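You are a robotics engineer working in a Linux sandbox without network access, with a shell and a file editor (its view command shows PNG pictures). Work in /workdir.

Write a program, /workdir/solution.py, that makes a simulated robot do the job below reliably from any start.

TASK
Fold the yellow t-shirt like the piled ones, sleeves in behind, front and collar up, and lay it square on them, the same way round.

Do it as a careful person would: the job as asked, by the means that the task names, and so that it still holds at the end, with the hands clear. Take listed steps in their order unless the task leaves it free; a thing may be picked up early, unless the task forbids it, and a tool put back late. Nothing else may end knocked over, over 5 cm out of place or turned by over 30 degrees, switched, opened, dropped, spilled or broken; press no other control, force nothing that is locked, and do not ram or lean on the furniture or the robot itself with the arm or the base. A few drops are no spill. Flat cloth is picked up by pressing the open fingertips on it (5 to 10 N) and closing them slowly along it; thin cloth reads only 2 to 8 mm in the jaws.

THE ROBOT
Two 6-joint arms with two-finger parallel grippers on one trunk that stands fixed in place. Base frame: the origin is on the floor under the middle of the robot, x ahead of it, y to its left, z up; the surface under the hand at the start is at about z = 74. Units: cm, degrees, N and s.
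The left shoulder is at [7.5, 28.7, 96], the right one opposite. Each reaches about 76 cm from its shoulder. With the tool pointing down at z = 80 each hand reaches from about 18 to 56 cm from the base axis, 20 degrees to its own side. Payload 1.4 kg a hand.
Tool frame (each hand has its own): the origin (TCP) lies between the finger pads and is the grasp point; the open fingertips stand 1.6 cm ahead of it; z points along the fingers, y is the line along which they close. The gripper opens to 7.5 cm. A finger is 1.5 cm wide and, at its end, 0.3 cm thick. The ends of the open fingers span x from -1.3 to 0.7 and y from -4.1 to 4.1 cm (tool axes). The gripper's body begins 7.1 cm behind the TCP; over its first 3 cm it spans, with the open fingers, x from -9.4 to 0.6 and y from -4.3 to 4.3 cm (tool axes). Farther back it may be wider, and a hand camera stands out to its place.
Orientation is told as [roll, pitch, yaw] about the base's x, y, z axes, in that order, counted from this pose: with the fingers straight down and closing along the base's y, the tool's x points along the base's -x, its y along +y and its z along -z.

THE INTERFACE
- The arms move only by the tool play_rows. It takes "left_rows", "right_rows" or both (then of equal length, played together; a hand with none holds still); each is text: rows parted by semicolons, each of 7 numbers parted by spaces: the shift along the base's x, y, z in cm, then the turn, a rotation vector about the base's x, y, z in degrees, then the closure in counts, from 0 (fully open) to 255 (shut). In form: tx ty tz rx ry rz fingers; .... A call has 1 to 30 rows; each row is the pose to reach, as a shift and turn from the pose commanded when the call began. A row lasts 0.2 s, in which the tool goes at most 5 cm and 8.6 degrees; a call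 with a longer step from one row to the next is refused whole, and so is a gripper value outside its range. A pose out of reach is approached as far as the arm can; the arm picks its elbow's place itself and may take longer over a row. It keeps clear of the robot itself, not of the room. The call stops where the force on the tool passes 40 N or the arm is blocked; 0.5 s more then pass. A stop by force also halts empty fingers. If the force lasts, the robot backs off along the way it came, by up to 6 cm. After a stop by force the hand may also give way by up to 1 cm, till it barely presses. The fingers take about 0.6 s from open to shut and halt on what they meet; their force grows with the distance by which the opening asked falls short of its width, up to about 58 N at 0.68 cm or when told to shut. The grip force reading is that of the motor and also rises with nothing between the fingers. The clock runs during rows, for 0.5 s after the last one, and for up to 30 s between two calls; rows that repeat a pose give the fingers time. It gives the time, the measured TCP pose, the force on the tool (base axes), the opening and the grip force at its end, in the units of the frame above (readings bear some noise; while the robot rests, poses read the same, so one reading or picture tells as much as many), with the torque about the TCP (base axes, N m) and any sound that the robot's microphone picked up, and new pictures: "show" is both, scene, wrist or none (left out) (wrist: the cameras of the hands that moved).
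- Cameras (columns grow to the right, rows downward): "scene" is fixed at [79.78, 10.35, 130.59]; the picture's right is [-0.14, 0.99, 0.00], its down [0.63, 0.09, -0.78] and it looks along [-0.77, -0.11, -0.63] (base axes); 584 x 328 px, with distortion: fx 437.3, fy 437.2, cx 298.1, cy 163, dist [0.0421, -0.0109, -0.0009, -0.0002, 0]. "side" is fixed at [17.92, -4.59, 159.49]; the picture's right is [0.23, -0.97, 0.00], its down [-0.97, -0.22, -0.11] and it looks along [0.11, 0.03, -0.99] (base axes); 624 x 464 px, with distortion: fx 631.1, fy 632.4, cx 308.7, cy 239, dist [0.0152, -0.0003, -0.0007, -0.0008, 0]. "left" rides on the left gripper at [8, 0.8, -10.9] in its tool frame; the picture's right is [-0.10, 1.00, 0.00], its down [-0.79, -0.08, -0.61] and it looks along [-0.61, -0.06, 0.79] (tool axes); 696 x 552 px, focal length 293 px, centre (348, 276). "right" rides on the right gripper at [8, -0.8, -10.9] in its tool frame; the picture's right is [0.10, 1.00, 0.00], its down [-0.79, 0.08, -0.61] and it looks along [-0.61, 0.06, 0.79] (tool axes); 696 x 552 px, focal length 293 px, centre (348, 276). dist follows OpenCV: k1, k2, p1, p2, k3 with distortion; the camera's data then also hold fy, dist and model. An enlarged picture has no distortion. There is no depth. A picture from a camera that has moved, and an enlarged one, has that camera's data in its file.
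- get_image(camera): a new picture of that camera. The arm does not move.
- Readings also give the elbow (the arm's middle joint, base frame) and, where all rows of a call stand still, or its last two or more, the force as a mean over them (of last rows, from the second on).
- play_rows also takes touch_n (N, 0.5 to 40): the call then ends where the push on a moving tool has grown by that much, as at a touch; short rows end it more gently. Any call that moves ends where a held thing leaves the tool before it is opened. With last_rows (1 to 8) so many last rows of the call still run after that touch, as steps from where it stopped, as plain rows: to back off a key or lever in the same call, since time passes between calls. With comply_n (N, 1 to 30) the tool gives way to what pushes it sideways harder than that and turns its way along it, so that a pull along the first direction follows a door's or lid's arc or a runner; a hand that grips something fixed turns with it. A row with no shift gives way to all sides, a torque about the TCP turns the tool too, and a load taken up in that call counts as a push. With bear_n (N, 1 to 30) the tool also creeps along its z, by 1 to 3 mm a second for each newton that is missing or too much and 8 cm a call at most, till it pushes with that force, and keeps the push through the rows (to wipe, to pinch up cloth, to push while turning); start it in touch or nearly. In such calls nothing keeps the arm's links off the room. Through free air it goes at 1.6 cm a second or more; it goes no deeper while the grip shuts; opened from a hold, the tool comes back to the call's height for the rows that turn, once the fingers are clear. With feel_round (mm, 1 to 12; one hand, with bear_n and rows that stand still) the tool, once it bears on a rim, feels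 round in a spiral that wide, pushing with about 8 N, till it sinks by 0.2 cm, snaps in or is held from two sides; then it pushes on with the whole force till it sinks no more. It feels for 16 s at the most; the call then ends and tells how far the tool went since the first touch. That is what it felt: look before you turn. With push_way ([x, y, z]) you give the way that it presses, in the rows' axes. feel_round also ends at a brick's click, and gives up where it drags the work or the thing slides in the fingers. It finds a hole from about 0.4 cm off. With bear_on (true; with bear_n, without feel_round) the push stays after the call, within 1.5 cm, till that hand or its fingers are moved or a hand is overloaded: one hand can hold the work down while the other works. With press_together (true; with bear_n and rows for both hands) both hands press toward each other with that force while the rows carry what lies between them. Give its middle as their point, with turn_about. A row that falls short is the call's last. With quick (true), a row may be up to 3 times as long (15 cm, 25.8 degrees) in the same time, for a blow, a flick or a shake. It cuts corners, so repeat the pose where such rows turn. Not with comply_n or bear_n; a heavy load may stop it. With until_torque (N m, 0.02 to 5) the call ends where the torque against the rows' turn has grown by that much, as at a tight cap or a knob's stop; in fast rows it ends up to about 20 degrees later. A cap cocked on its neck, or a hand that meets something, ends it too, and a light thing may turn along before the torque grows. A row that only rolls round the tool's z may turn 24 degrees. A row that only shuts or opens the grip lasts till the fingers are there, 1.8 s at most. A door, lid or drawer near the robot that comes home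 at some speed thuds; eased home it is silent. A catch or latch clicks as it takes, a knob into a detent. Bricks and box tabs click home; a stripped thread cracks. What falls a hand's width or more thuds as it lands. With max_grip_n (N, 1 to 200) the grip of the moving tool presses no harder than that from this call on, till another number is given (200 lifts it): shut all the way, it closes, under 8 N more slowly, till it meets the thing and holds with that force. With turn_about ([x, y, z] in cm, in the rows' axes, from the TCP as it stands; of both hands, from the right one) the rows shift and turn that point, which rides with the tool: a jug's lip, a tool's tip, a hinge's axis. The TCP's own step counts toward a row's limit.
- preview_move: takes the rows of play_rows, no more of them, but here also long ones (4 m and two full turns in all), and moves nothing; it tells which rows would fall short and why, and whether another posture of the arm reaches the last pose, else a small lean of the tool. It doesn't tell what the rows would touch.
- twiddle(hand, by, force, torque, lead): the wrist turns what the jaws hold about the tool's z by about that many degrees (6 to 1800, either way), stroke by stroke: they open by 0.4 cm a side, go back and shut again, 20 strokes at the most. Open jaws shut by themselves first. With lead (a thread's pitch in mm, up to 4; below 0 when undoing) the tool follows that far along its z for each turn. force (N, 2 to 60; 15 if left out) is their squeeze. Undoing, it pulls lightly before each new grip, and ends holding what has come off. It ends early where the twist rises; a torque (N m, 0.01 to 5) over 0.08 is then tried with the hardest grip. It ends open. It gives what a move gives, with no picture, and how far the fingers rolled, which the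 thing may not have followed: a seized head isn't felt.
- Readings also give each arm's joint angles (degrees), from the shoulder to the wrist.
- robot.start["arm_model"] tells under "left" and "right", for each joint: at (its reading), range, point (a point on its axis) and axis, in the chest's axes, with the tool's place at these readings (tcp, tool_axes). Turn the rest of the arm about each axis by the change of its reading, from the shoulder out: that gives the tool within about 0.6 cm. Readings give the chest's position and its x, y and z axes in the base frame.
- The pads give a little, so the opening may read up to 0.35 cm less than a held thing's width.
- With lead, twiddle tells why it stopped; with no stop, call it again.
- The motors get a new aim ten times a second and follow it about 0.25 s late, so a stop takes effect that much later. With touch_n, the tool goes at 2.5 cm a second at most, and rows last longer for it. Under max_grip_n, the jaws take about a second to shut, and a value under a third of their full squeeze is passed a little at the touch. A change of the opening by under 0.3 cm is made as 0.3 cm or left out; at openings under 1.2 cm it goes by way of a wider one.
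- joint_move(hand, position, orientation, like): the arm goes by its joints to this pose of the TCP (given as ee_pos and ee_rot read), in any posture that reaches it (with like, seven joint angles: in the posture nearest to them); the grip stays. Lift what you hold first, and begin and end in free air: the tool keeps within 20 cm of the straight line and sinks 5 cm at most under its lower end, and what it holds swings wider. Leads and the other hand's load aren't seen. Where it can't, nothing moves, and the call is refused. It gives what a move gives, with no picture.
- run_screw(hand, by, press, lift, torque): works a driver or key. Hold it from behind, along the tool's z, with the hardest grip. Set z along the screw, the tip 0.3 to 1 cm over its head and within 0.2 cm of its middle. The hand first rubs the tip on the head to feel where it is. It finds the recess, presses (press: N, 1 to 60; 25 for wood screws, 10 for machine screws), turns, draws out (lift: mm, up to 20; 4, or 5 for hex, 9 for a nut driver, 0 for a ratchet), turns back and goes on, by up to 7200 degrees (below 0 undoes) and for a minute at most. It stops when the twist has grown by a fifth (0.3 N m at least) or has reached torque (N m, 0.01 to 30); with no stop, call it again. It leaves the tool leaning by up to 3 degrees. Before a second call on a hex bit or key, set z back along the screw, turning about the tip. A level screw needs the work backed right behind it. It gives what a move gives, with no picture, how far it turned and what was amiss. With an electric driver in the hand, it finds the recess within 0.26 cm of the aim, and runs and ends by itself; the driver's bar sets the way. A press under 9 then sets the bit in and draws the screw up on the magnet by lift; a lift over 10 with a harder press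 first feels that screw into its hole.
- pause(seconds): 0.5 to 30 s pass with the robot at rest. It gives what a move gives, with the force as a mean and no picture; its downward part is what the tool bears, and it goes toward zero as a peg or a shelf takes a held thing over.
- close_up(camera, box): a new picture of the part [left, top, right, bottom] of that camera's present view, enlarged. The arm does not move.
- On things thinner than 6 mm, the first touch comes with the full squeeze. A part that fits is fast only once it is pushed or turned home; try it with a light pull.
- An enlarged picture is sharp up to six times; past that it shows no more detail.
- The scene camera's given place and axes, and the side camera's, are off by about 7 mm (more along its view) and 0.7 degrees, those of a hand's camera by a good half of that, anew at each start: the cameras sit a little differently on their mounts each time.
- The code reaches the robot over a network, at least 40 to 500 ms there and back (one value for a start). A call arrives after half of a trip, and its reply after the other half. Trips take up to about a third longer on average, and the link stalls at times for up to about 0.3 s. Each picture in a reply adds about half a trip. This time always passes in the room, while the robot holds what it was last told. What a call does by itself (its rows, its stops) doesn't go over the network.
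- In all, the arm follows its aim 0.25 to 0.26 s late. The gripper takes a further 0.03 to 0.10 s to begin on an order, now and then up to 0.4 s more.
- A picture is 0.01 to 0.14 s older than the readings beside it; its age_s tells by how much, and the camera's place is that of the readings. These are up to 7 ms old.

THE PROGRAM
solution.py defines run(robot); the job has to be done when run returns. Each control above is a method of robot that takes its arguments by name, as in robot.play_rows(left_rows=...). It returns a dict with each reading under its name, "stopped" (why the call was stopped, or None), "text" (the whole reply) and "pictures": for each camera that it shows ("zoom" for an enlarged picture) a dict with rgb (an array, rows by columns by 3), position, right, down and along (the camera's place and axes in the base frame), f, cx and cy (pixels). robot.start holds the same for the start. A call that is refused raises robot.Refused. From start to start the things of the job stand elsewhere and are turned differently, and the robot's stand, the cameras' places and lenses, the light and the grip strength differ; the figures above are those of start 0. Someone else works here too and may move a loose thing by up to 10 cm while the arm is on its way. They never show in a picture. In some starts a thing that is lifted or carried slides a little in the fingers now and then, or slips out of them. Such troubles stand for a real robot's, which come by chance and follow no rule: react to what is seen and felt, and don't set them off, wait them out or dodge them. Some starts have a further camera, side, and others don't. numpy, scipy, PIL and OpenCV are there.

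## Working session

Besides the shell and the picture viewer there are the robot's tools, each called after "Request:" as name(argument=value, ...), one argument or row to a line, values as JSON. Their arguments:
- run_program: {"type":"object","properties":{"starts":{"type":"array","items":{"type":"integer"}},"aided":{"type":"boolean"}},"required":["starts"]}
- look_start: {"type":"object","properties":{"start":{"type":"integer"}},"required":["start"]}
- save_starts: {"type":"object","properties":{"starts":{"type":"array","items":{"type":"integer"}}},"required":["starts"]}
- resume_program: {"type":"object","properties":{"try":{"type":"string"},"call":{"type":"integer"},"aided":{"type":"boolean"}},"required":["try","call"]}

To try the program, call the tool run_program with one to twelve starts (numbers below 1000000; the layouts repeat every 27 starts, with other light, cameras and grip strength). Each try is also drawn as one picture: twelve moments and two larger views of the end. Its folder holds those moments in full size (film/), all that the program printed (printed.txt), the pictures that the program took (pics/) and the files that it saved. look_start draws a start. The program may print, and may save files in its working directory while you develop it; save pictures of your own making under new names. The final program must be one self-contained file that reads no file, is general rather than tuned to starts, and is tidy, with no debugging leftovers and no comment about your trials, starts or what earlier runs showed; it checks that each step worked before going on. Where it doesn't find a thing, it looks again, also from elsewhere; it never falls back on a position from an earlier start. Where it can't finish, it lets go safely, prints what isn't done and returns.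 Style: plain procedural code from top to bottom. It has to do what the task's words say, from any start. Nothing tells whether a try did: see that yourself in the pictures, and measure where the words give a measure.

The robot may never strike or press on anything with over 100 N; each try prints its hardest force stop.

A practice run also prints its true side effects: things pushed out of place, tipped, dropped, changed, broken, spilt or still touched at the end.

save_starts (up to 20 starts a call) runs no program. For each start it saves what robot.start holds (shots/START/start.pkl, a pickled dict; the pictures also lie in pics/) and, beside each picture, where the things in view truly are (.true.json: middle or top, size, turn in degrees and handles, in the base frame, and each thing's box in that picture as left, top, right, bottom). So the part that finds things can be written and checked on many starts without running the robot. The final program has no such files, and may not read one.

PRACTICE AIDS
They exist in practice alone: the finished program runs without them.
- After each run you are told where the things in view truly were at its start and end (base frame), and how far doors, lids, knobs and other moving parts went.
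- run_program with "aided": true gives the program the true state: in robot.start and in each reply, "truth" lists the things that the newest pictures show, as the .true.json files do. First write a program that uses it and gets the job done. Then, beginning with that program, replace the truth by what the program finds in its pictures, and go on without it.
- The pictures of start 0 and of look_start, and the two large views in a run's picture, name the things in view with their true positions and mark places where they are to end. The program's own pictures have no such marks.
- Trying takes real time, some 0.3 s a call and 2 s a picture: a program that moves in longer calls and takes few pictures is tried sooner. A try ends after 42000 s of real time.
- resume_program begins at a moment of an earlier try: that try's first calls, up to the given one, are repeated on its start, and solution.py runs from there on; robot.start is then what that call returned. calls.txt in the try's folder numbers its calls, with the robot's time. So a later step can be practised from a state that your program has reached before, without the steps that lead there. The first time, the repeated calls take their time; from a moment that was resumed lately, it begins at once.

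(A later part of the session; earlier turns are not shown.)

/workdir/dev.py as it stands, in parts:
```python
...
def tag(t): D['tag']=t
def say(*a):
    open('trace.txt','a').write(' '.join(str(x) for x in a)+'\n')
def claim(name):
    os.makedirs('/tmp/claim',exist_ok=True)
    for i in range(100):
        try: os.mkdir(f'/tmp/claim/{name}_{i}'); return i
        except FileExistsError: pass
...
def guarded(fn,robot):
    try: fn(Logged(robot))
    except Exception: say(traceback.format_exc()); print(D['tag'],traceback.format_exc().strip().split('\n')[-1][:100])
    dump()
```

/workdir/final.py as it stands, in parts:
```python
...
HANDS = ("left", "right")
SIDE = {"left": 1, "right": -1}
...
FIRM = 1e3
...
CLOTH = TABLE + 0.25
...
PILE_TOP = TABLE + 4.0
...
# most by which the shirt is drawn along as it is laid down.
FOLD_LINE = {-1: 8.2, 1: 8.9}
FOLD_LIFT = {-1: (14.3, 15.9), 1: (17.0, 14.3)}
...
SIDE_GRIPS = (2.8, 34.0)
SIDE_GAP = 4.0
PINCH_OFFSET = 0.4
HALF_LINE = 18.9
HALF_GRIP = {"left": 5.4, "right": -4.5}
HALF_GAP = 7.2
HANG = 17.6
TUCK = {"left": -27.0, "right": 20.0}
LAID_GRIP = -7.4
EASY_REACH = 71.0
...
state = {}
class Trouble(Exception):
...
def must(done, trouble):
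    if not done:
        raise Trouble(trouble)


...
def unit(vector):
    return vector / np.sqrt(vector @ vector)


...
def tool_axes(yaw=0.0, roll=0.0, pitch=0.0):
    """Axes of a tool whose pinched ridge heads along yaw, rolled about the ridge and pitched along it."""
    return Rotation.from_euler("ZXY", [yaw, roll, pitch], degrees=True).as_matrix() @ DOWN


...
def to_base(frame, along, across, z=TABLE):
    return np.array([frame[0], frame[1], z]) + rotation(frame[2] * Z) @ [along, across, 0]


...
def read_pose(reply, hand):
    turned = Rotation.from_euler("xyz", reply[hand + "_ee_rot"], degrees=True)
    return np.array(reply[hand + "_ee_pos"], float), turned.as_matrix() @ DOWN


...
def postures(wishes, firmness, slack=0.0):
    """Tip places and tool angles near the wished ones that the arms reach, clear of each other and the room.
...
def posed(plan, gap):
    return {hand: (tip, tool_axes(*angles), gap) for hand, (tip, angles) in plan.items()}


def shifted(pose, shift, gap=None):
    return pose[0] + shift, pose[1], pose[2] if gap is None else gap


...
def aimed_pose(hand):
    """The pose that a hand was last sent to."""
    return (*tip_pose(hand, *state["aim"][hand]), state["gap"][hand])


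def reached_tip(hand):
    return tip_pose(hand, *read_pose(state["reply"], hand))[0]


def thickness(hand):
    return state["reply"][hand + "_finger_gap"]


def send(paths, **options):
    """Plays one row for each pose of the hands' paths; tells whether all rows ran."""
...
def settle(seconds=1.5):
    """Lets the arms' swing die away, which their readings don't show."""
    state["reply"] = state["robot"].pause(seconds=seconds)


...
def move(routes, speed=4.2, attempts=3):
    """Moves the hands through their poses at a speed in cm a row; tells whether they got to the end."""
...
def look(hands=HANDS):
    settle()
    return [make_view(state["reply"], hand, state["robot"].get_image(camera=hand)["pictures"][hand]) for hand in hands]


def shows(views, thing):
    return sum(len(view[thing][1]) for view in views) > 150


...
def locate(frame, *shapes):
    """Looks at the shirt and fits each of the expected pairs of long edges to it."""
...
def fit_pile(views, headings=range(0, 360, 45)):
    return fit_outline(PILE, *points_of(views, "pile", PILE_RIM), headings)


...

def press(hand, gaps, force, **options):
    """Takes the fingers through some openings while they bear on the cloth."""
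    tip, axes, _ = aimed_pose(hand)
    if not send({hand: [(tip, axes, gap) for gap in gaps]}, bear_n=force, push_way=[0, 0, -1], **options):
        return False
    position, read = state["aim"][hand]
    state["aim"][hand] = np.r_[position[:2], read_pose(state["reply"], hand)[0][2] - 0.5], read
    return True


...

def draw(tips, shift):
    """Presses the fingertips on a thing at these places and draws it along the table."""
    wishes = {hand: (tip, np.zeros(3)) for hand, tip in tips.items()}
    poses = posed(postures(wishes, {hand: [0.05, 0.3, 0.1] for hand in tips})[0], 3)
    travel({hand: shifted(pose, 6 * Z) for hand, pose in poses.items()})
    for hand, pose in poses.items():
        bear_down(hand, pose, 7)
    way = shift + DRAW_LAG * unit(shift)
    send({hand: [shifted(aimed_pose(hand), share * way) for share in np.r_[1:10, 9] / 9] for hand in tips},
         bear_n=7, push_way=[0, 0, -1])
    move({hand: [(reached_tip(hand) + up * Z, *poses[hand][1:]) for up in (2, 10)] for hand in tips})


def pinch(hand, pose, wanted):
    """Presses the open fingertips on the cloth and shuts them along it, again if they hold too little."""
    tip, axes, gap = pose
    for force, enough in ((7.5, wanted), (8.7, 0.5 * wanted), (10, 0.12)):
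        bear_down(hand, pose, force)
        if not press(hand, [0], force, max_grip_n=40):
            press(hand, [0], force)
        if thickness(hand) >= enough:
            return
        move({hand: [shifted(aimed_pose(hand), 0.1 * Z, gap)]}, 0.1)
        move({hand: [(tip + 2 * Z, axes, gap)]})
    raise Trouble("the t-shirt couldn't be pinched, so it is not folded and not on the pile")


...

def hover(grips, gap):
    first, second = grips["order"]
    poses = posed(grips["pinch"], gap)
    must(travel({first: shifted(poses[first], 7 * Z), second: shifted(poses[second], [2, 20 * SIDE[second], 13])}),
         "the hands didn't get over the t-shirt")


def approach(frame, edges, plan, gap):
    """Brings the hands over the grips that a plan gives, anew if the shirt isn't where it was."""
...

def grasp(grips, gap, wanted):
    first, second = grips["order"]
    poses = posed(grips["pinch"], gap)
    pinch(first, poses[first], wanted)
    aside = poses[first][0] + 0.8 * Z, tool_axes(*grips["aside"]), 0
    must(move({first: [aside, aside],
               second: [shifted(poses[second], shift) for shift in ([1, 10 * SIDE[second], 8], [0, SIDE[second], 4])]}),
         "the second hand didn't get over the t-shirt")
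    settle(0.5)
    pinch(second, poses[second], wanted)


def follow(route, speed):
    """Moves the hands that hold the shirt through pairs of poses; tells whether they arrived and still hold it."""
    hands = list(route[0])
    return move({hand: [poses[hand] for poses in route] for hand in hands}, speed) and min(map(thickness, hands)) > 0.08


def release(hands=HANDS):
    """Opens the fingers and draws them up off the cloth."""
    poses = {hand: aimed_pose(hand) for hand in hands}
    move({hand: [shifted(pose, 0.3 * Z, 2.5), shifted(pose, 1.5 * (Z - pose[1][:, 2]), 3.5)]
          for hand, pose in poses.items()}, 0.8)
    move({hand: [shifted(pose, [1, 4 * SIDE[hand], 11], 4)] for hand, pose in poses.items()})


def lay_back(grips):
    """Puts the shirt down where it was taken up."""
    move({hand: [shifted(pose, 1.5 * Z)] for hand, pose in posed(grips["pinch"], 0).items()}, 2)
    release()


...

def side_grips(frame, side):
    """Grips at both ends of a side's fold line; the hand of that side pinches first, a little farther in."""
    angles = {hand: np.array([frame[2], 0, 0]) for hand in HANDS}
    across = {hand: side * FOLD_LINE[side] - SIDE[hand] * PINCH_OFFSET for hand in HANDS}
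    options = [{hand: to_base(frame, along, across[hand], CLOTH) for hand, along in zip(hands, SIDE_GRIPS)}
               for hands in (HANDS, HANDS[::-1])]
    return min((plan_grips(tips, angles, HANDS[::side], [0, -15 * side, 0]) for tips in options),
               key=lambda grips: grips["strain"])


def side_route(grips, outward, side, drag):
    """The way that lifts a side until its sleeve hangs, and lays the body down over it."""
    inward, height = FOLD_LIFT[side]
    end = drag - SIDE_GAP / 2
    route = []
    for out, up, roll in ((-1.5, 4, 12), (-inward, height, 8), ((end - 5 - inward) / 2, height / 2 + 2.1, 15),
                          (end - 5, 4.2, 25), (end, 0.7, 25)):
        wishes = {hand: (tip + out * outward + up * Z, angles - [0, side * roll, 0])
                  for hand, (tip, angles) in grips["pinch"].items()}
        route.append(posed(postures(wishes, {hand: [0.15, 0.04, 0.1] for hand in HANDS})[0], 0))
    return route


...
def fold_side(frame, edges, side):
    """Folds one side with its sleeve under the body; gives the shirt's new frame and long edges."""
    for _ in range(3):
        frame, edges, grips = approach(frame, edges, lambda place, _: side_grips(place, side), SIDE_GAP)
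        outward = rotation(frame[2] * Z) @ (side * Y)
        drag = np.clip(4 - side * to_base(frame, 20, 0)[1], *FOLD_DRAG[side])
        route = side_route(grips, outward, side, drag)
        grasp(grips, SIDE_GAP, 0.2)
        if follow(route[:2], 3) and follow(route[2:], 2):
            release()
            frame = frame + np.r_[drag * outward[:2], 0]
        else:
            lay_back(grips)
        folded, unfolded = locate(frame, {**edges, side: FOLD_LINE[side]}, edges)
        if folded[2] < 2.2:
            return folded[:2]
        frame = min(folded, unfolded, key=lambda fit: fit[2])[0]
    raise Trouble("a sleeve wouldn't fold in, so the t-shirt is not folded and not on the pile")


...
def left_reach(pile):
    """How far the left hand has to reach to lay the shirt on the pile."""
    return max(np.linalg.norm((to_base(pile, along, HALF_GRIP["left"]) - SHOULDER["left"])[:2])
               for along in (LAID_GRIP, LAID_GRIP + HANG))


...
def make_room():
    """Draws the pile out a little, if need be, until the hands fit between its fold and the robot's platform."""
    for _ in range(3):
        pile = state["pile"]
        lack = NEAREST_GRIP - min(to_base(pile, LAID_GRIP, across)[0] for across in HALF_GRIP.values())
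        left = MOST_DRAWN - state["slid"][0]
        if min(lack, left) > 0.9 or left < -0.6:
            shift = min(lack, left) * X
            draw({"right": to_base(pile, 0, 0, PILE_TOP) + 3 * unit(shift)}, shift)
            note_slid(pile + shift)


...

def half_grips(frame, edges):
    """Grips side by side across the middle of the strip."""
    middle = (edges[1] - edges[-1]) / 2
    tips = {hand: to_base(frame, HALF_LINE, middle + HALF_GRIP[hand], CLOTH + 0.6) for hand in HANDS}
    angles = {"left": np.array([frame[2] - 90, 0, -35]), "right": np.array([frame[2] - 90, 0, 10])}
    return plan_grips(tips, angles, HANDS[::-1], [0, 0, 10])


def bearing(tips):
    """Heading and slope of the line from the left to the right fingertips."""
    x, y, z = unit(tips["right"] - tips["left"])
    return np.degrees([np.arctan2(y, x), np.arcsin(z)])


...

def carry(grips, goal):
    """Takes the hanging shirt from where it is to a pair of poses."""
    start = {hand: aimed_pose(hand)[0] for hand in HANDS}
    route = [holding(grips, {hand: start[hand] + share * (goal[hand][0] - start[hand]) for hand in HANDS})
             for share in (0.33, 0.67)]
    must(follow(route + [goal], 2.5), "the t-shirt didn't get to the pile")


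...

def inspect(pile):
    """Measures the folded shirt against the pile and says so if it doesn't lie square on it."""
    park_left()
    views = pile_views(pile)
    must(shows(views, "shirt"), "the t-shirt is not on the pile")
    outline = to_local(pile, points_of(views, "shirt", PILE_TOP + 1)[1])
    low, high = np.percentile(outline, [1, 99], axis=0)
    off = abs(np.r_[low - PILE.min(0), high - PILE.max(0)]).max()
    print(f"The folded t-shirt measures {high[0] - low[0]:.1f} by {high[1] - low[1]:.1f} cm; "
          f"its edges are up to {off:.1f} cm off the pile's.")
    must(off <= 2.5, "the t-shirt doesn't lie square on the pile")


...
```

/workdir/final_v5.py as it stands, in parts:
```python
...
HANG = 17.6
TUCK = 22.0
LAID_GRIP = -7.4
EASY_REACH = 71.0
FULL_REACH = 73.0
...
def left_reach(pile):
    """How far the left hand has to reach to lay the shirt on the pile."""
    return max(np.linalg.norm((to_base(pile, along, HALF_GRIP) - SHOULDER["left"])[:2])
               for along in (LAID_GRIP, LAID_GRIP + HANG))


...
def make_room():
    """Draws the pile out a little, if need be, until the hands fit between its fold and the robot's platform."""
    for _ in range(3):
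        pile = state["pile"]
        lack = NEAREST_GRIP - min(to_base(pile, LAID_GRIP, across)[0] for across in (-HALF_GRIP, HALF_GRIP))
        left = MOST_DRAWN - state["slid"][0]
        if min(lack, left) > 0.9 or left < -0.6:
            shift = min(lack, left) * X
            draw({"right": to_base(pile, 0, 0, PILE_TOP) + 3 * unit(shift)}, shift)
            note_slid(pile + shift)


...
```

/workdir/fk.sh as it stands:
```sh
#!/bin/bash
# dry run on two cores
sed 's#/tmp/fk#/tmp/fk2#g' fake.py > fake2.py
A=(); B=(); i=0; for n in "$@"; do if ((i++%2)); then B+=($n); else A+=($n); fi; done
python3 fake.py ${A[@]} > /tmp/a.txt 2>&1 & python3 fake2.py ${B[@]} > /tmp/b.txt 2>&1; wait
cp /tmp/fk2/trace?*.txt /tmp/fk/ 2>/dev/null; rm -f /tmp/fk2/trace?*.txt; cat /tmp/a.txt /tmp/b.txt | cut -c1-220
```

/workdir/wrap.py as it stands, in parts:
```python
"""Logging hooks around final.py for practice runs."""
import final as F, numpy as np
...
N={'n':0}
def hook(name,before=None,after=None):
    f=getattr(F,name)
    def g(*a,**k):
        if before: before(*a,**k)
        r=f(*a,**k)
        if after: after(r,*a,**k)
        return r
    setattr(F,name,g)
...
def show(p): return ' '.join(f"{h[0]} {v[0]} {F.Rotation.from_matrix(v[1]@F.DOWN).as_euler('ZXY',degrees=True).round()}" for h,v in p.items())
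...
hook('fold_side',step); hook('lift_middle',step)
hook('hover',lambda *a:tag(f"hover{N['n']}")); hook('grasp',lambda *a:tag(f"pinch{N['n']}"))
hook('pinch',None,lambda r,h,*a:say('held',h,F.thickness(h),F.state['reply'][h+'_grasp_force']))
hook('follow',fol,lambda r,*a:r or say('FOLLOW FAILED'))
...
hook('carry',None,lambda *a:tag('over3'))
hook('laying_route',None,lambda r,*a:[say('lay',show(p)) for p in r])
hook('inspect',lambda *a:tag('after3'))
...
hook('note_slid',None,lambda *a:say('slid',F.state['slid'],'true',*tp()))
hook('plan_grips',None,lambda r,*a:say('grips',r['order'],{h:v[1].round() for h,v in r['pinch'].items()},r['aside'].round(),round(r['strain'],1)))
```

View /workdir/v.png

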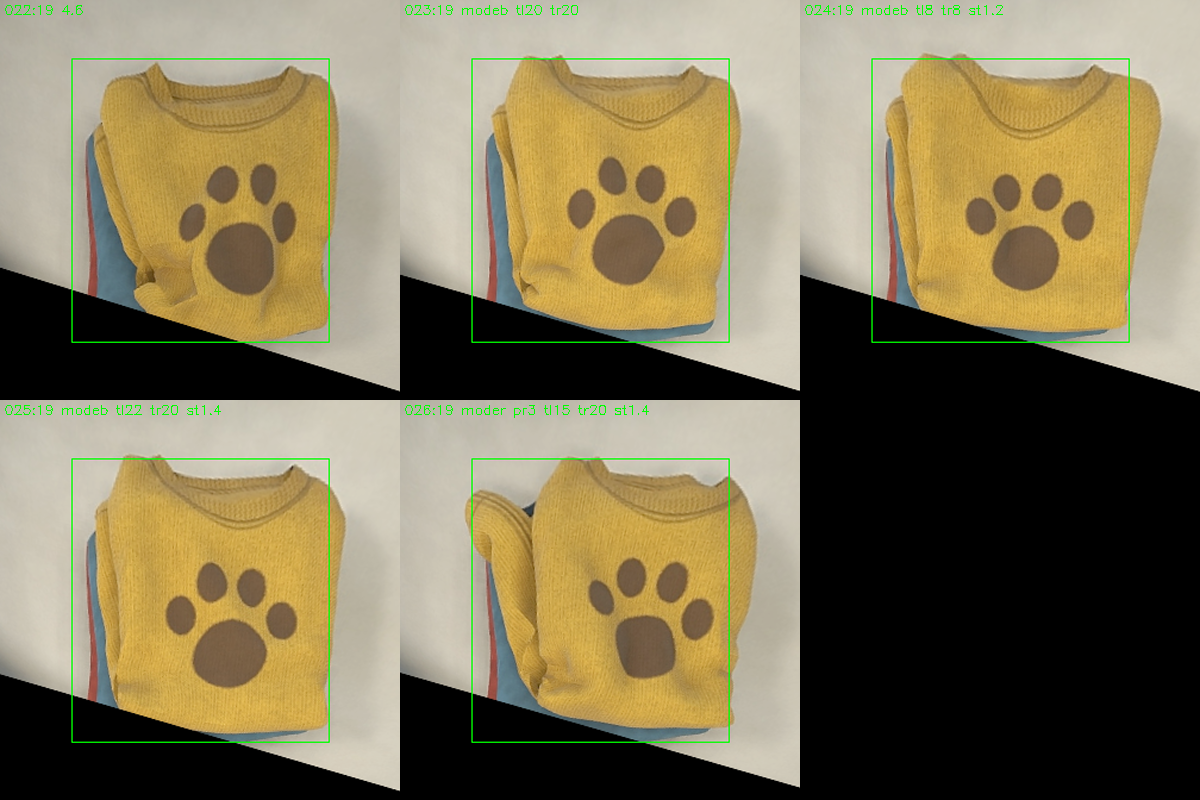

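```bash
cd /workdir && cp final.py final_v6.py && python - <<'E'
s=open('final.py').read()
def rep(a,b,n=1):
    global s
    assert s.count(a)==n,(a,s.count(a))
    s=s.replace(a,b)
def cut(a,b,new):
    global s
    i=s.index(a); j=s.index(b,i); s=s[:i]+new+s[j:]
rep("FOLD_LINE = {-1: 8.2, 1: 8.9}","FOLD_LINE = {-1: 8.5, 1: 9.3}")
rep("PINCH_OFFSET = 0.4","PINCH_OFFSET = 0.3")
rep('HALF_GRIP = {"left": 5.4, "right": -4.5}\n','HALF_GRIP = 5.0\nHALF_MARGIN = 2.8\n')
rep('TUCK = {"left": -27.0, "right": 20.0}\n','TUCK = 22.0\nSTRETCH = 0.7\n')
rep('to_base(pile, along, HALF_GRIP["left"])',"to_base(pile, along, HALF_GRIP)")
rep("for across in HALF_GRIP.values())","for across in (-HALF_GRIP, HALF_GRIP))")
cut("def press(hand","def draw(",'''def press(hands, gaps, force, **options):
    """Takes the fingers through some openings while they bear on the cloth."""
    paths = {hand: [shifted(aimed_pose(hand), 0, gap) for gap in gaps] for hand in hands}
    if not send(paths, bear_n=force, push_way=[0, 0, -1], **options):
        return False
    for hand in hands:
        position, read = state["aim"][hand]
        state["aim"][hand] = np.r_[position[:2], read_pose(state["reply"], hand)[0][2] - 0.5], read
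    return True


def bear_down(plan, gap, force):
    """Sets the fingertips on the cloth at their planned places and presses them on it."""
    must(move({hand: [shifted(pose, 0.4 * Z)] for hand, pose in posed(plan, gap).items()}, 2.5),
         "a hand didn't get down to the cloth, so the job is left undone")
    for _ in range(3):
        heights = {hand: reached_tip(hand)[2] for hand in plan}
        press(list(plan), [gap] * 4, force)
        if all(state["reply"][hand + "_force"][2] > 7 or heights[hand] - reached_tip(hand)[2] < 0.15 for hand in plan):
            break


''')
rep('''    poses = posed(postures(wishes, {hand: [0.05, 0.3, 0.1] for hand in tips})[0], 3)
''','''    plan, _ = postures(wishes, {hand: [0.05, 0.3, 0.1] for hand in tips})
    poses = posed(plan, 3)
''')
rep('''    for hand, pose in poses.items():
        bear_down(hand, pose, 7)
''','''    bear_down(plan, 3, 7)
''')
cut("def pinch(hand","def hover(",'''def pinch(grips, hands, gap, wanted):
    """Presses the open fingertips on the cloth and shuts them along it, anew farther in if they hold too little."""
    plan = grips["pinch"]
    middle = (plan["left"][0] + plan["right"][0]) / 2
    for force, enough in ((7.5, wanted), (8.7, 0.5 * wanted), (10, 0.12)):
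        bear_down({hand: plan[hand] for hand in hands}, gap, force)
        if not press(hands, [0], force, max_grip_n=40):
            press(hands, [0], force)
        weak = [hand for hand in hands if thickness(hand) < enough]
        if not weak:
            return
        move({hand: [shifted(aimed_pose(hand), 0.1 * Z, gap)] for hand in hands}, 0.1)
        move({hand: [shifted(posed(plan, gap)[hand], 2 * Z)] for hand in hands})
        plan.update({hand: (plan[hand][0] + 0.8 * unit(middle - plan[hand][0]), plan[hand][1]) for hand in weak})
    raise Trouble("the t-shirt couldn't be pinched, so it is not folded and not on the pile")


''')
cut("def grasp(","def follow(","")
cut("def side_grips(","def side_route(",'''def grips_in_turn(tips, heading, side):
    """Postures for two pinches: by the hand of a side alone, then by the other, with the first one leant aside."""
    first, second = order = HANDS[::side]
    wishes = {first: (tips[first], np.array([heading, -15 * side, 0])), second: (tips[second], heading * X)}
    pair, strain = postures(wishes, {first: [0.15, 0.03, 0.04], second: [0.15, FIRM, 0.04]})
    alone, more = postures({first: (tips[first], pair[first][1] * [1, 0, 1])}, {first: [0.15, FIRM, 0.1]})
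    return {"order": order, "pinch": {**pair, **alone}, "aside": pair[first][1], "strain": np.hypot(strain, more)}


def side_grips(frame, side):
    """Grips at both ends of a side's fold line, the first a little farther in."""
    across = {hand: side * FOLD_LINE[side] - SIDE[hand] * PINCH_OFFSET for hand in HANDS}
    options = [{hand: to_base(frame, along, across[hand], CLOTH) for hand, along in zip(hands, SIDE_GRIPS)}
               for hands in (HANDS, HANDS[::-1])]
    return min((grips_in_turn(tips, frame[2], side) for tips in options), key=lambda grips: grips["strain"])


def pinch_in_turn(grips):
    first, second = grips["order"]
    pinch(grips, [first], SIDE_GAP, 0.2)
    poses = posed(grips["pinch"], SIDE_GAP)
    aside = poses[first][0] + 0.8 * Z, tool_axes(*grips["aside"]), 0
    must(move({first: [aside, aside],
               second: [shifted(poses[second], shift) for shift in ([1, 10 * SIDE[second], 8], [0, SIDE[second], 4])]}),
         "the second hand didn't get over the t-shirt")
    settle(0.5)
    pinch(grips, [second], SIDE_GAP, 0.2)


''')
rep('''        route = side_route(grips, outward, side, drag)
        grasp(grips, SIDE_GAP, 0.2)
''','''        pinch_in_turn(grips)
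        route = side_route(grips, outward, side, drag)
''')
cut("def half_grips(","def bearing(",'''def half_grips(frame, edges):
    """Grips side by side across the middle of the strip, with the hands leant apart."""
    middle = (edges[1] - edges[-1]) / 2
    apart = np.clip(edges[1] - middle - HALF_MARGIN, HALF_GRIP - 1, HALF_GRIP)
    wishes = {hand: (to_base(frame, HALF_LINE, middle + SIDE[hand] * apart, CLOTH + 0.6),
                     np.array([frame[2] - 90, 0, pitch])) for hand, pitch in zip(HANDS, (-35, 20))}
    return {"order": HANDS[::-1], "pinch": postures(wishes, {hand: [0.15, FIRM, 0.04] for hand in HANDS})[0]}


''')
cut("def bearing(","def carry(",'''def fold_frame(tips):
    """The frame between two fingertip places, heading toward the collar."""
    x, y, _ = tips["left"] - tips["right"]
    return np.r_[(tips["left"] + tips["right"])[:2] / 2, np.degrees(np.arctan2(-x, y))]


def holding(grips, frame, z, roll=0.0, tuck=1.0):
    """Poses of the hands that hold the fold taut across a frame, turned inward to keep its edges from spreading."""
    tips = {hand: tip for hand, (tip, _) in grips["pinch"].items()}
    apart = np.linalg.norm(tips["left"] - tips["right"]) / 2 + STRETCH
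    yaw = frame[2] - fold_frame(tips)[2]
    wishes = {hand: (to_base(frame, 0, SIDE[hand] * apart, z), angles + [yaw, roll, -SIDE[hand] * tuck * TUCK])
              for hand, (_, angles) in grips["pinch"].items()}
    return posed(postures(wishes, {hand: [0.12, 0.07, 0.04 + 0.08 * tuck] for hand in HANDS}, slack=0.8)[0], 0)


def over_pile(pile, rest):
    """Frame and height of the fold while some length of the shirt is still to be laid on the pile."""
    return np.r_[to_base(pile, LAID_GRIP + rest, 0)[:2], pile[2]], PILE_TOP + 2.2 + 0.9 * rest


def lift_middle(frame, edges):
    """Takes up the strip by its middle so that it hangs in half; gives the grips."""
    for _ in range(3):
        frame, edges, grips = approach(frame, edges, half_grips, HALF_GAP)
        must(move({hand: [shifted(pose, 4 * Z)] for hand, pose in posed(grips["pinch"], HALF_GAP).items()}),
             "the hands didn't get over the t-shirt")
        settle(0.5)
        pinch(grips, HANDS, HALF_GAP, 0.42)
        fold = fold_frame({hand: tip for hand, (tip, _) in grips["pinch"].items()})
        if follow([holding(grips, fold, CLOTH + 5, tuck=0.3), holding(grips, fold, PILE_TOP + HANG + 1.5)], 2.5):
            return grips
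        lay_back(grips)
        (frame, edges, miss), = locate(frame, edges)
        must(miss < 2.5, "the t-shirt slipped from the fingers and is not on the pile")
    raise Trouble("the t-shirt kept slipping from the fingers and is not on the pile")


''')
cut("def carry(","def inspect(",'''def carry(grips, pile):
    """Takes the hanging shirt to where it just clears the pile's front."""
    start = fold_frame({hand: aimed_pose(hand)[0] for hand in HANDS})
    goal, z = over_pile(pile, HANG + 1)
    must(follow([holding(grips, start + share * (goal - start), z) for share in (0.33, 0.67, 1)], 2.5),
         "the t-shirt didn't get to the pile")


def stack(grips):
    """Carries the hanging shirt over the pile, checks the pile's place and lays the shirt down and back on it."""
    carry(grips, state["pile"])
    views = look(["right"])
    if shows(views, "pile"):
        seen, miss = fit_pile(views, [state["pile"][2]])
        if miss < 0.9 and np.linalg.norm((seen - state["pile"]) / [1, 1, 4]) > 2:
            state["pile"] = seen
            carry(grips, seen)
    route = [holding(grips, *over_pile(state["pile"], rest), roll, tuck)
             for rest, roll, tuck in ((12.5, 4, 1), (9, 8, 1), (5, 14, 0.6), (2.5, 20, 0.3), (0, 20, 0))]
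    must(follow(route, 2), "the t-shirt wasn't laid down on the pile")
    release()


''')
open('final.py','w').write(s)
w=open('wrap.py').read()
w=w.replace("""hook('grasp',lambda *a:tag(f"pinch{N['n']}"))""","""hook('pinch',lambda *a:tag(f"pinch{N['n']}"))""")
w=w.replace("lambda r,h,*a:say('held',h,F.thickness(h),F.state['reply'][h+'_grasp_force'])","lambda r,g,hs,*a:[say('held',h,F.thickness(h),F.state['reply'][h+'_grasp_force']) for h in hs]")
w=w.replace("hook('laying_route',None,lambda r,*a:[say('lay',show(p)) for p in r])","hook('holding',None,lambda r,*a,**k:say('lay',show(r)))")
w=w[:w.index("hook('plan_grips'")]+"""for nm in('side_grips','half_grips'): hook(nm,None,lambda r,*a:say('grips',r['order'],{h:v[1].round() for h,v in r['pinch'].items()},r.get('aside'),r.get('strain')))\n"""
open('wrap.py','w').write(w)
E
awk 'length>120' final.py; python -m pyflakes final.py 2>&1 | head -3
cat > solution.py <<'E'
import sys; sys.path.insert(0,'/workdir')
from wrap import *
def main(robot):
    k=claim('r')
    F.TUCK=(22,28)[k%2]
    say('variant',F.TUCK); print(F.TUCK,end=' ')
    F.run(robot)
def run(robot): guarded(main,robot)
E
./fk.sh $(seq 0 26) 2>&1 | tail -30; rm -rf /tmp/claim/r_*; grep "^lay\|^grips" /tmp/fk/trace19.txt | cut -c1-170
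```

```text
python3.13: No module named pyflakes
22 0 room 3 time 97 {}
22 2 room 3 time 111 {}
22 4 room 3 time 125 {}
22 6 room 3 time 124 {}
22 8 room 3 time 125 {}
22 10 room 3 time 138 {'draw:room': 0.1}
22 12 room 3 time 126 {}
22 14 room 3 time 127 {}
22 16 room 3 time 111 {}
22 18 room 3 time 97 {}
22 20 room 3 time 97 {}
22 22 room 3 time 96 {}
22 24 room 3 time 125 {}
22 26 room 3 time 128 {}
28 1 room 3 time 97 {}
28 3 room 3 time 125 {}
28 5 room 3 time 98 {}
28 7 room 3 time 126 {}
28 9 room 3 time 124 {}
28 11 room 3 time 127 {}
28 13 room 3 time 111 {}
28 15 room 3 time 127 {}
28 17 room 3 time 126 {}
28 19 room 3 time 98 {}
28 21 room 3 time 131 {}
28 23 room 3 time 96 {}
28 25 room 3 time 129 {}
grips ('right', 'left') {'right': array([13.,  0.,  9.]), 'left': array([ 12.,  -0., -22.])} [12.49  5.28  7.48] 1.3238071521121575
grips ('left', 'right') {'left': array([ 12.,  -0., -13.]), 'right': array([12.,  0., 11.])} [ 11.77 -25.57   1.09] 1.543861184933132
grips ('right', 'left') {'left': array([-78.,  -0., -41.]), 'right': array([-78.,  -0.,  26.])} None None
lay l [40.5   5.38 79.25] [-78.  -0. -49.] r [42.85 -5.77 79.25] [-78.  -0.  35.]
lay l [40.5   5.38 97.1 ] [-78.  -0. -69.] r [42.85 -5.77 97.1 ] [-78.   0.  54.]
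lay l [39.67 -3.38 96.94] [-70.  -0. -69.] r [ 43.66 -14.05  96.94] [-75.  12.  52.]
lay l [ 38.88 -12.5   96.94] [-61.  -0. -69.] r [ 44.46 -22.44  96.94] [-73.  25.  45.]
lay l [ 38.2  -21.47  96.94] [-52.  -0. -69.] r [ 45.2  -30.46  96.94] [-70.  36.  37.]
lay l [ 33.38 -25.22  91.45] [-52.   4. -69.] r [ 40.39 -34.21  91.45] [-68.  30.  35.]
lay l [ 30.64 -27.38  88.3 ] [-53.   8. -69.] r [ 37.65 -36.37  88.3 ] [-66.  28.  35.]
lay l [ 27.9  -29.99  84.7 ] [-63.  17. -65.] r [ 34.9  -38.99  84.7 ] [-56.  19.  30.]
lay l [ 26.06 -31.33  82.45] [-68.   1. -39.] r [ 33.06 -40.33  82.45] [-53.  21.  30.]
lay l [ 24.49 -33.1   80.2 ] [-77.  -2. -42.] r [ 31.49 -42.09  80.2 ] [-52.  20.  26.]
```

Request:
run_program(
  starts=[12,15,16,19,2,25,3,8,1,5,22,7],
  aided=true,
)

```text
start 12: the program ran to its end; ended at 217 s after 111 calls; force stops 0; side effects: none; picture: runs/027_start12/film.png
truly, at the start (base frame, cm): yellow t-shirt middle [45.2, 1.9, 74.2], its own corners (two of the hem, then the upper outer ends) [[24.9, 17.3, 74.2], [24.5, -12.8, 74.2], [54.9, -21.3, 74.3], [55.6, 24.7, 74.3]], the middle of its top edge [63.2, 1.6, 74.2], 100% lying open; folded blue t-shirt middle [43.2, -41.2, 77.0], turned -60.0 degrees; folded red t-shirt middle [43.2, -40.6, 75.0], turned -62.0 degrees
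truly, at the end (base frame, cm): yellow t-shirt middle [42.3, -40.7, 79.5], its own corners (two of the hem, then the upper outer ends) [[45.3, -34.3, 78.5], [49.8, -39.0, 78.4], [46.7, -36.8, 78.5], [49.0, -41.1, 80.1]], the middle of its top edge [51.1, -36.3, 78.2], 28% lying open; folded blue t-shirt middle [42.9, -41.1, 77.0], turned -62.0 degrees; folded red t-shirt middle [43.3, -40.7, 75.0], turned -65.0 degrees; washing basket middle [56.8, 44.8, 77.5], turned -90.0 degrees
28 The folded t-shirt measures 19.4 by 19.7 cm; its edges are up to 1.5 cm off the pile's.

start 15: the program ran to its end; ended at 226 s after 110 calls; force stops 0; side effects: none; picture: runs/027_start15/film.png
truly, at the start (base frame, cm): yellow t-shirt middle [41.5, -5.9, 74.2], its own corners (two of the hem, then the upper outer ends) [[20.9, 9.1, 74.2], [21.0, -21.0, 74.2], [51.6, -28.9, 74.3], [51.5, 17.1, 74.3]], the middle of its top edge [59.5, -5.8, 74.2], 100% lying open; folded blue t-shirt middle [42.1, -49.3, 77.0], turned -68.0 degrees; folded red t-shirt middle [42.3, -48.3, 75.0], turned -71.0 degrees; washing basket middle [51.8, 34.8, 77.5], turned -90.0 degrees
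truly, at the end (base frame, cm): yellow t-shirt middle [41.6, -49.2, 79.5], its own corners (two of the hem, then the upper outer ends) [[46.0, -43.7, 78.4], [48.7, -49.5, 79.0], [45.5, -47.9, 78.2], [47.8, -48.8, 80.4]], the middle of its top edge [51.7, -47.6, 77.5], 29% lying open; folded blue t-shirt middle [41.4, -49.5, 77.0], turned -74.0 degrees; folded red t-shirt middle [42.0, -49.1, 75.0], turned -77.0 degrees; washing basket middle [51.8, 34.8, 77.5], turned -90.0 degrees
22 The folded t-shirt measures 19.7 by 18.8 cm; its edges are up to 1.6 cm off the pile's.

start 16: the program ran to its end; ended at 216 s after 102 calls; force stops 0; side effects: none; picture: runs/027_start16/film.png
truly, at the start (base frame, cm): yellow t-shirt middle [40.1, 10.1, 74.2], its own corners (two of the hem, then the upper outer ends) [[18.9, 24.2, 74.2], [20.3, -5.8, 74.2], [51.2, -12.4, 74.3], [49.1, 33.6, 74.3]], the middle of its top edge [58.1, 10.9, 74.2], 100% lying open; folded blue t-shirt middle [27.8, -30.3, 77.0], turned -69.0 degrees; folded red t-shirt middle [28.0, -29.2, 75.0], turned -71.0 degrees; washing basket middle [46.8, 49.8, 77.5], turned -90.0 degrees
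truly, at the end (base frame, cm): yellow t-shirt middle [30.4, -30.1, 79.7], its own corners (two of the hem, then the upper outer ends) [[32.8, -23.3, 79.4], [37.0, -31.0, 79.0], [33.6, -29.2, 78.2], [37.1, -31.7, 80.6]], the middle of its top edge [40.6, -27.3, 77.1], 30% lying open; folded blue t-shirt middle [30.7, -30.3, 77.0], turned -69.0 degrees; folded red t-shirt middle [30.9, -29.2, 75.0], turned -71.0 degrees; washing basket middle [46.8, 49.8, 77.5], turned -90.0 degrees
28 The folded t-shirt measures 19.8 by 19.3 cm; its edges are up to 1.4 cm off the pile's.

start 19: the program ran to its end; ended at 172 s after 91 calls; force stops 0; side effects: none; picture: runs/027_start19/film.png
truly, at the start (base frame, cm): yellow t-shirt middle [41.2, 10.0, 74.2], its own corners (two of the hem, then the upper outer ends) [[18.0, 20.5, 74.2], [24.2, -8.9, 74.2], [55.8, -10.4, 74.3], [46.3, 34.6, 74.3]], the middle of its top edge [58.8, 13.7, 74.2], 100% lying open; folded blue t-shirt middle [32.9, -33.1, 77.0], turned -52.0 degrees; washing basket middle [46.8, 49.8, 77.5], turned -90.0 degrees; folded red t-shirt middle [32.8, -32.9, 75.0], turned -55.0 degrees
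truly, at the end (base frame, cm): yellow t-shirt middle [32.3, -33.2, 79.6], its own corners (two of the hem, then the upper outer ends) [[35.9, -27.3, 78.4], [40.9, -31.7, 78.9], [32.7, -29.5, 79.6], [39.3, -33.1, 80.9]], the middle of its top edge [40.6, -28.0, 78.2], 27% lying open; folded blue t-shirt middle [32.8, -33.1, 77.0], turned -52.0 degrees; folded red t-shirt middle [32.8, -32.9, 75.0], turned -55.0 degrees
28 Not done: the t-shirt wasn't laid down on the pile.

start 2: the program ran to its end; ended at 205 s after 103 calls; force stops 0; side effects: none; picture: runs/027_start2/film.png
truly, at the start (base frame, cm): yellow t-shirt middle [41.5, 1.6, 74.2], its own corners (two of the hem, then the upper outer ends) [[20.3, 15.7, 74.2], [21.7, -14.4, 74.2], [52.6, -20.9, 74.3], [50.5, 25.1, 74.3]], the middle of its top edge [59.5, 2.5, 74.2], 100% lying open; folded blue t-shirt middle [30.3, -39.5, 77.0], turned -64.0 degrees; folded red t-shirt middle [30.5, -38.5, 75.0], turned -67.0 degrees; washing basket middle [46.8, 44.8, 77.5], turned -90.0 degrees
truly, at the end (base frame, cm): yellow t-shirt middle [32.2, -39.5, 79.5], its own corners (two of the hem, then the upper outer ends) [[36.3, -31.8, 78.5], [40.7, -39.4, 78.7], [36.0, -37.5, 78.6], [39.4, -40.2, 80.4]], the middle of its top edge [41.6, -36.2, 78.0], 28% lying open; folded blue t-shirt middle [32.1, -39.4, 77.0], turned -64.0 degrees; folded red t-shirt middle [32.2, -38.5, 75.0], turned -67.0 degrees; washing basket middle [46.8, 44.8, 77.5], turned -90.0 degrees
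28 The folded t-shirt measures 19.5 by 19.3 cm; its edges are up to 1.6 cm off the pile's.

start 25: the program ran to its end; ended at 202 s after 111 calls; force stops 0; side effects: none; picture: runs/027_start25/film.png
truly, at the start (base frame, cm): yellow t-shirt middle [42.8, 1.7, 74.2], its own corners (two of the hem, then the upper outer ends) [[22.8, 17.4, 74.2], [21.8, -12.7, 74.2], [52.1, -21.6, 74.3], [53.6, 24.4, 74.3]], the middle of its top edge [60.8, 1.1, 74.2], 100% lying open; folded blue t-shirt middle [44.1, -41.9, 77.0], turned -95.0 degrees; folded red t-shirt middle [44.6, -41.4, 75.0], turned -98.0 degrees
truly, at the end (base frame, cm): yellow t-shirt middle [42.9, -42.2, 79.9], its own corners (two of the hem, then the upper outer ends) [[48.9, -41.0, 78.9], [48.2, -50.2, 78.2], [46.5, -44.0, 79.8], [48.2, -43.9, 80.7]], the middle of its top edge [52.8, -44.7, 78.2], 28% lying open; folded blue t-shirt middle [44.3, -42.0, 77.0], turned -99.0 degrees; folded red t-shirt middle [44.7, -42.1, 75.0], turned -102.0 degrees; washing basket middle [51.8, 44.8, 77.5], turned -90.0 degrees
22 The folded t-shirt measures 19.9 by 20.3 cm; its edges are up to 2.2 cm off the pile's.

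start 3: the program ran to its end; ended at 233 s after 110 calls; force stops 0; side effects: none; picture: runs/027_start3/film.png
truly, at the start (base frame, cm): yellow t-shirt middle [38.9, 0.1, 74.2], its own corners (two of the hem, then the upper outer ends) [[17.7, 14.1, 74.2], [19.2, -15.9, 74.2], [50.1, -22.3, 74.3], [47.8, 23.6, 74.3]], the middle of its top edge [56.9, 1.0, 74.2], 100% lying open; folded blue t-shirt middle [38.0, -43.0, 77.0], turned -62.0 degrees; folded red t-shirt middle [38.1, -42.2, 75.0], turned -65.0 degrees
truly, at the end (base frame, cm): yellow t-shirt middle [38.3, -43.6, 79.4], its own corners (two of the hem, then the upper outer ends) [[40.8, -35.2, 78.7], [45.4, -44.7, 78.6], [42.3, -41.4, 78.3], [44.6, -46.0, 79.5]], the middle of its top edge [48.3, -40.9, 76.4], 30% lying open; folded blue t-shirt middle [37.8, -43.4, 77.0], turned -67.0 degrees; folded red t-shirt middle [38.1, -42.2, 75.0], turned -68.0 degrees; washing basket middle [51.8, 39.8, 77.5], turned -90.0 degrees
22 The folded t-shirt measures 19.5 by 20.6 cm; its edges are up to 2.0 cm off the pile's.

start 8: the program ran to its end; ended at 221 s after 111 calls; force stops 0; side effects: none; picture: runs/027_start8/film.png
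truly, at the start (base frame, cm): yellow t-shirt middle [41.8, -1.7, 74.2], its own corners (two of the hem, then the upper outer ends) [[23.0, 15.4, 74.2], [19.8, -14.6, 74.2], [49.4, -25.7, 74.3], [54.2, 20.1, 74.3]], the middle of its top edge [59.7, -3.6, 74.2], 100% lying open; folded blue t-shirt middle [38.2, -43.9, 77.0], turned -56.0 degrees; folded red t-shirt middle [38.2, -43.5, 75.0], turned -59.0 degrees; washing basket middle [51.8, 39.8, 77.5], turned -90.0 degrees
truly, at the end (base frame, cm): yellow t-shirt middle [39.2, -44.3, 79.6], its own corners (two of the hem, then the upper outer ends) [[43.6, -40.0, 78.6], [47.1, -44.9, 78.4], [43.1, -38.9, 79.1], [46.1, -43.1, 79.5]], the middle of its top edge [48.3, -40.6, 77.5], 28% lying open; folded blue t-shirt middle [38.2, -44.0, 77.0], turned -57.0 degrees; folded red t-shirt middle [38.3, -43.6, 75.0], turned -60.0 degrees; washing basket middle [51.8, 39.8, 77.5], turned -90.0 degrees
22 The folded t-shirt measures 19.9 by 18.3 cm; its edges are up to 2.1 cm off the pile's.

start 1: the program ran to its end; ended at 159 s after 90 calls; force stops 0; side effects: none; picture: runs/027_start1/film.png
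truly, at the start (base frame, cm): yellow t-shirt middle [39.9, 2.8, 74.2], its own corners (two of the hem, then the upper outer ends) [[20.2, 18.9, 74.2], [18.6, -11.1, 74.2], [48.7, -20.7, 74.3], [51.2, 25.2, 74.3]], the middle of its top edge [57.9, 1.8, 74.2], 100% lying open; folded blue t-shirt middle [33.4, -41.2, 77.0], turned -65.0 degrees; folded red t-shirt middle [33.6, -40.2, 75.0], turned -68.0 degrees; washing basket middle [46.8, 44.8, 77.5], turned -90.0 degrees
truly, at the end (base frame, cm): yellow t-shirt middle [33.9, -40.9, 79.7], its own corners (two of the hem, then the upper outer ends) [[39.0, -34.5, 78.8], [41.6, -41.7, 78.6], [38.0, -40.0, 79.0], [39.2, -42.3, 80.5]], the middle of its top edge [42.4, -37.0, 78.0], 27% lying open; folded blue t-shirt middle [33.4, -41.2, 77.0], turned -65.0 degrees; folded red t-shirt middle [33.6, -40.2, 75.0], turned -68.0 degrees; washing basket middle [46.8, 44.8, 77.5], turned -90.0 degrees
22 The folded t-shirt measures 19.3 by 19.1 cm; its edges are up to 1.5 cm off the pile's.

start 5: the program ran to its end; ended at 163 s after 91 calls; force stops 0; side effects: none; picture: runs/027_start5/film.png
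truly, at the start (base frame, cm): yellow t-shirt middle [41.1, 13.8, 74.2], its own corners (two of the hem, then the upper outer ends) [[22.4, 31.0, 74.2], [19.0, 1.1, 74.2], [48.5, -10.2, 74.3], [53.7, 35.5, 74.3]], the middle of its top edge [59.0, 11.7, 74.2], 100% lying open; folded blue t-shirt middle [38.4, -31.8, 77.0], turned -86.0 degrees; folded red t-shirt middle [38.9, -31.2, 75.0], turned -89.0 degrees
truly, at the end (base frame, cm): yellow t-shirt middle [37.4, -31.5, 79.5], its own corners (two of the hem, then the upper outer ends) [[42.4, -26.6, 78.4], [42.8, -36.3, 78.9], [42.5, -34.7, 78.4], [43.6, -35.0, 79.9]], the middle of its top edge [48.8, -31.3, 77.9], 31% lying open; folded blue t-shirt middle [38.4, -31.8, 77.0], turned -86.0 degrees; folded red t-shirt middle [38.9, -31.2, 75.0], turned -89.0 degrees; washing basket middle [46.8, 54.8, 77.5], turned -90.0 degrees
28 The folded t-shirt measures 20.3 by 19.0 cm; its edges are up to 1.3 cm off the pile's.

start 22: the program ran to its end; ended at 168 s after 90 calls; force stops 0; side effects: none; picture: runs/027_start22/film.png
truly, at the start (base frame, cm): yellow t-shirt middle [48.1, 5.1, 74.2], its own corners (two of the hem, then the upper outer ends) [[25.7, 17.2, 74.2], [29.8, -12.7, 74.2], [61.2, -16.3, 74.3], [54.9, 29.2, 74.3]], the middle of its top edge [65.9, 7.5, 74.2], 100% lying open; folded blue t-shirt middle [36.9, -35.7, 77.0], turned -75.0 degrees; folded red t-shirt middle [37.3, -34.7, 75.0], turned -78.0 degrees
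truly, at the end (base frame, cm): yellow t-shirt middle [35.8, -35.5, 79.5], its own corners (two of the hem, then the upper outer ends) [[43.5, -30.9, 78.9], [43.9, -38.7, 78.2], [40.7, -35.3, 78.6], [41.6, -38.0, 80.5]], the middle of its top edge [45.5, -32.9, 78.2], 27% lying open; folded blue t-shirt middle [36.9, -35.7, 77.0], turned -75.0 degrees; folded red t-shirt middle [37.3, -34.7, 75.0], turned -78.0 degrees; washing basket middle [56.8, 44.8, 77.5], turned -90.0 degrees
28 The folded t-shirt measures 19.8 by 17.8 cm; its edges are up to 1.0 cm off the pile's.

start 7: the program ran to its end; ended at 202 s after 112 calls; force stops 0; side effects: none; picture: runs/027_start7/film.png
truly, at the start (base frame, cm): yellow t-shirt middle [46.0, 0.3, 74.2], its own corners (two of the hem, then the upper outer ends) [[24.8, 14.4, 74.2], [26.2, -15.7, 74.2], [57.1, -22.2, 74.3], [55.0, 23.8, 74.3]], the middle of its top edge [64.0, 1.2, 74.2], 100% lying open; folded blue t-shirt middle [40.0, -42.8, 77.0], turned -81.0 degrees; folded red t-shirt middle [40.5, -41.8, 75.0], turned -83.0 degrees
truly, at the end (base frame, cm): yellow t-shirt middle [39.4, -42.4, 79.4], its own corners (two of the hem, then the upper outer ends) [[45.7, -36.8, 78.4], [47.8, -44.5, 78.8], [44.0, -38.7, 78.9], [45.8, -45.5, 80.4]], the middle of its top edge [49.5, -42.0, 78.2], 28% lying open; folded blue t-shirt middle [39.9, -43.1, 77.0], turned -84.0 degrees; folded red t-shirt middle [40.6, -42.4, 75.0], turned -86.0 degrees; washing basket middle [56.8, 39.8, 77.5], turned -90.0 degrees
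22 The folded t-shirt measures 19.8 by 18.3 cm; its edges are up to 1.3 cm off the pile's.
```

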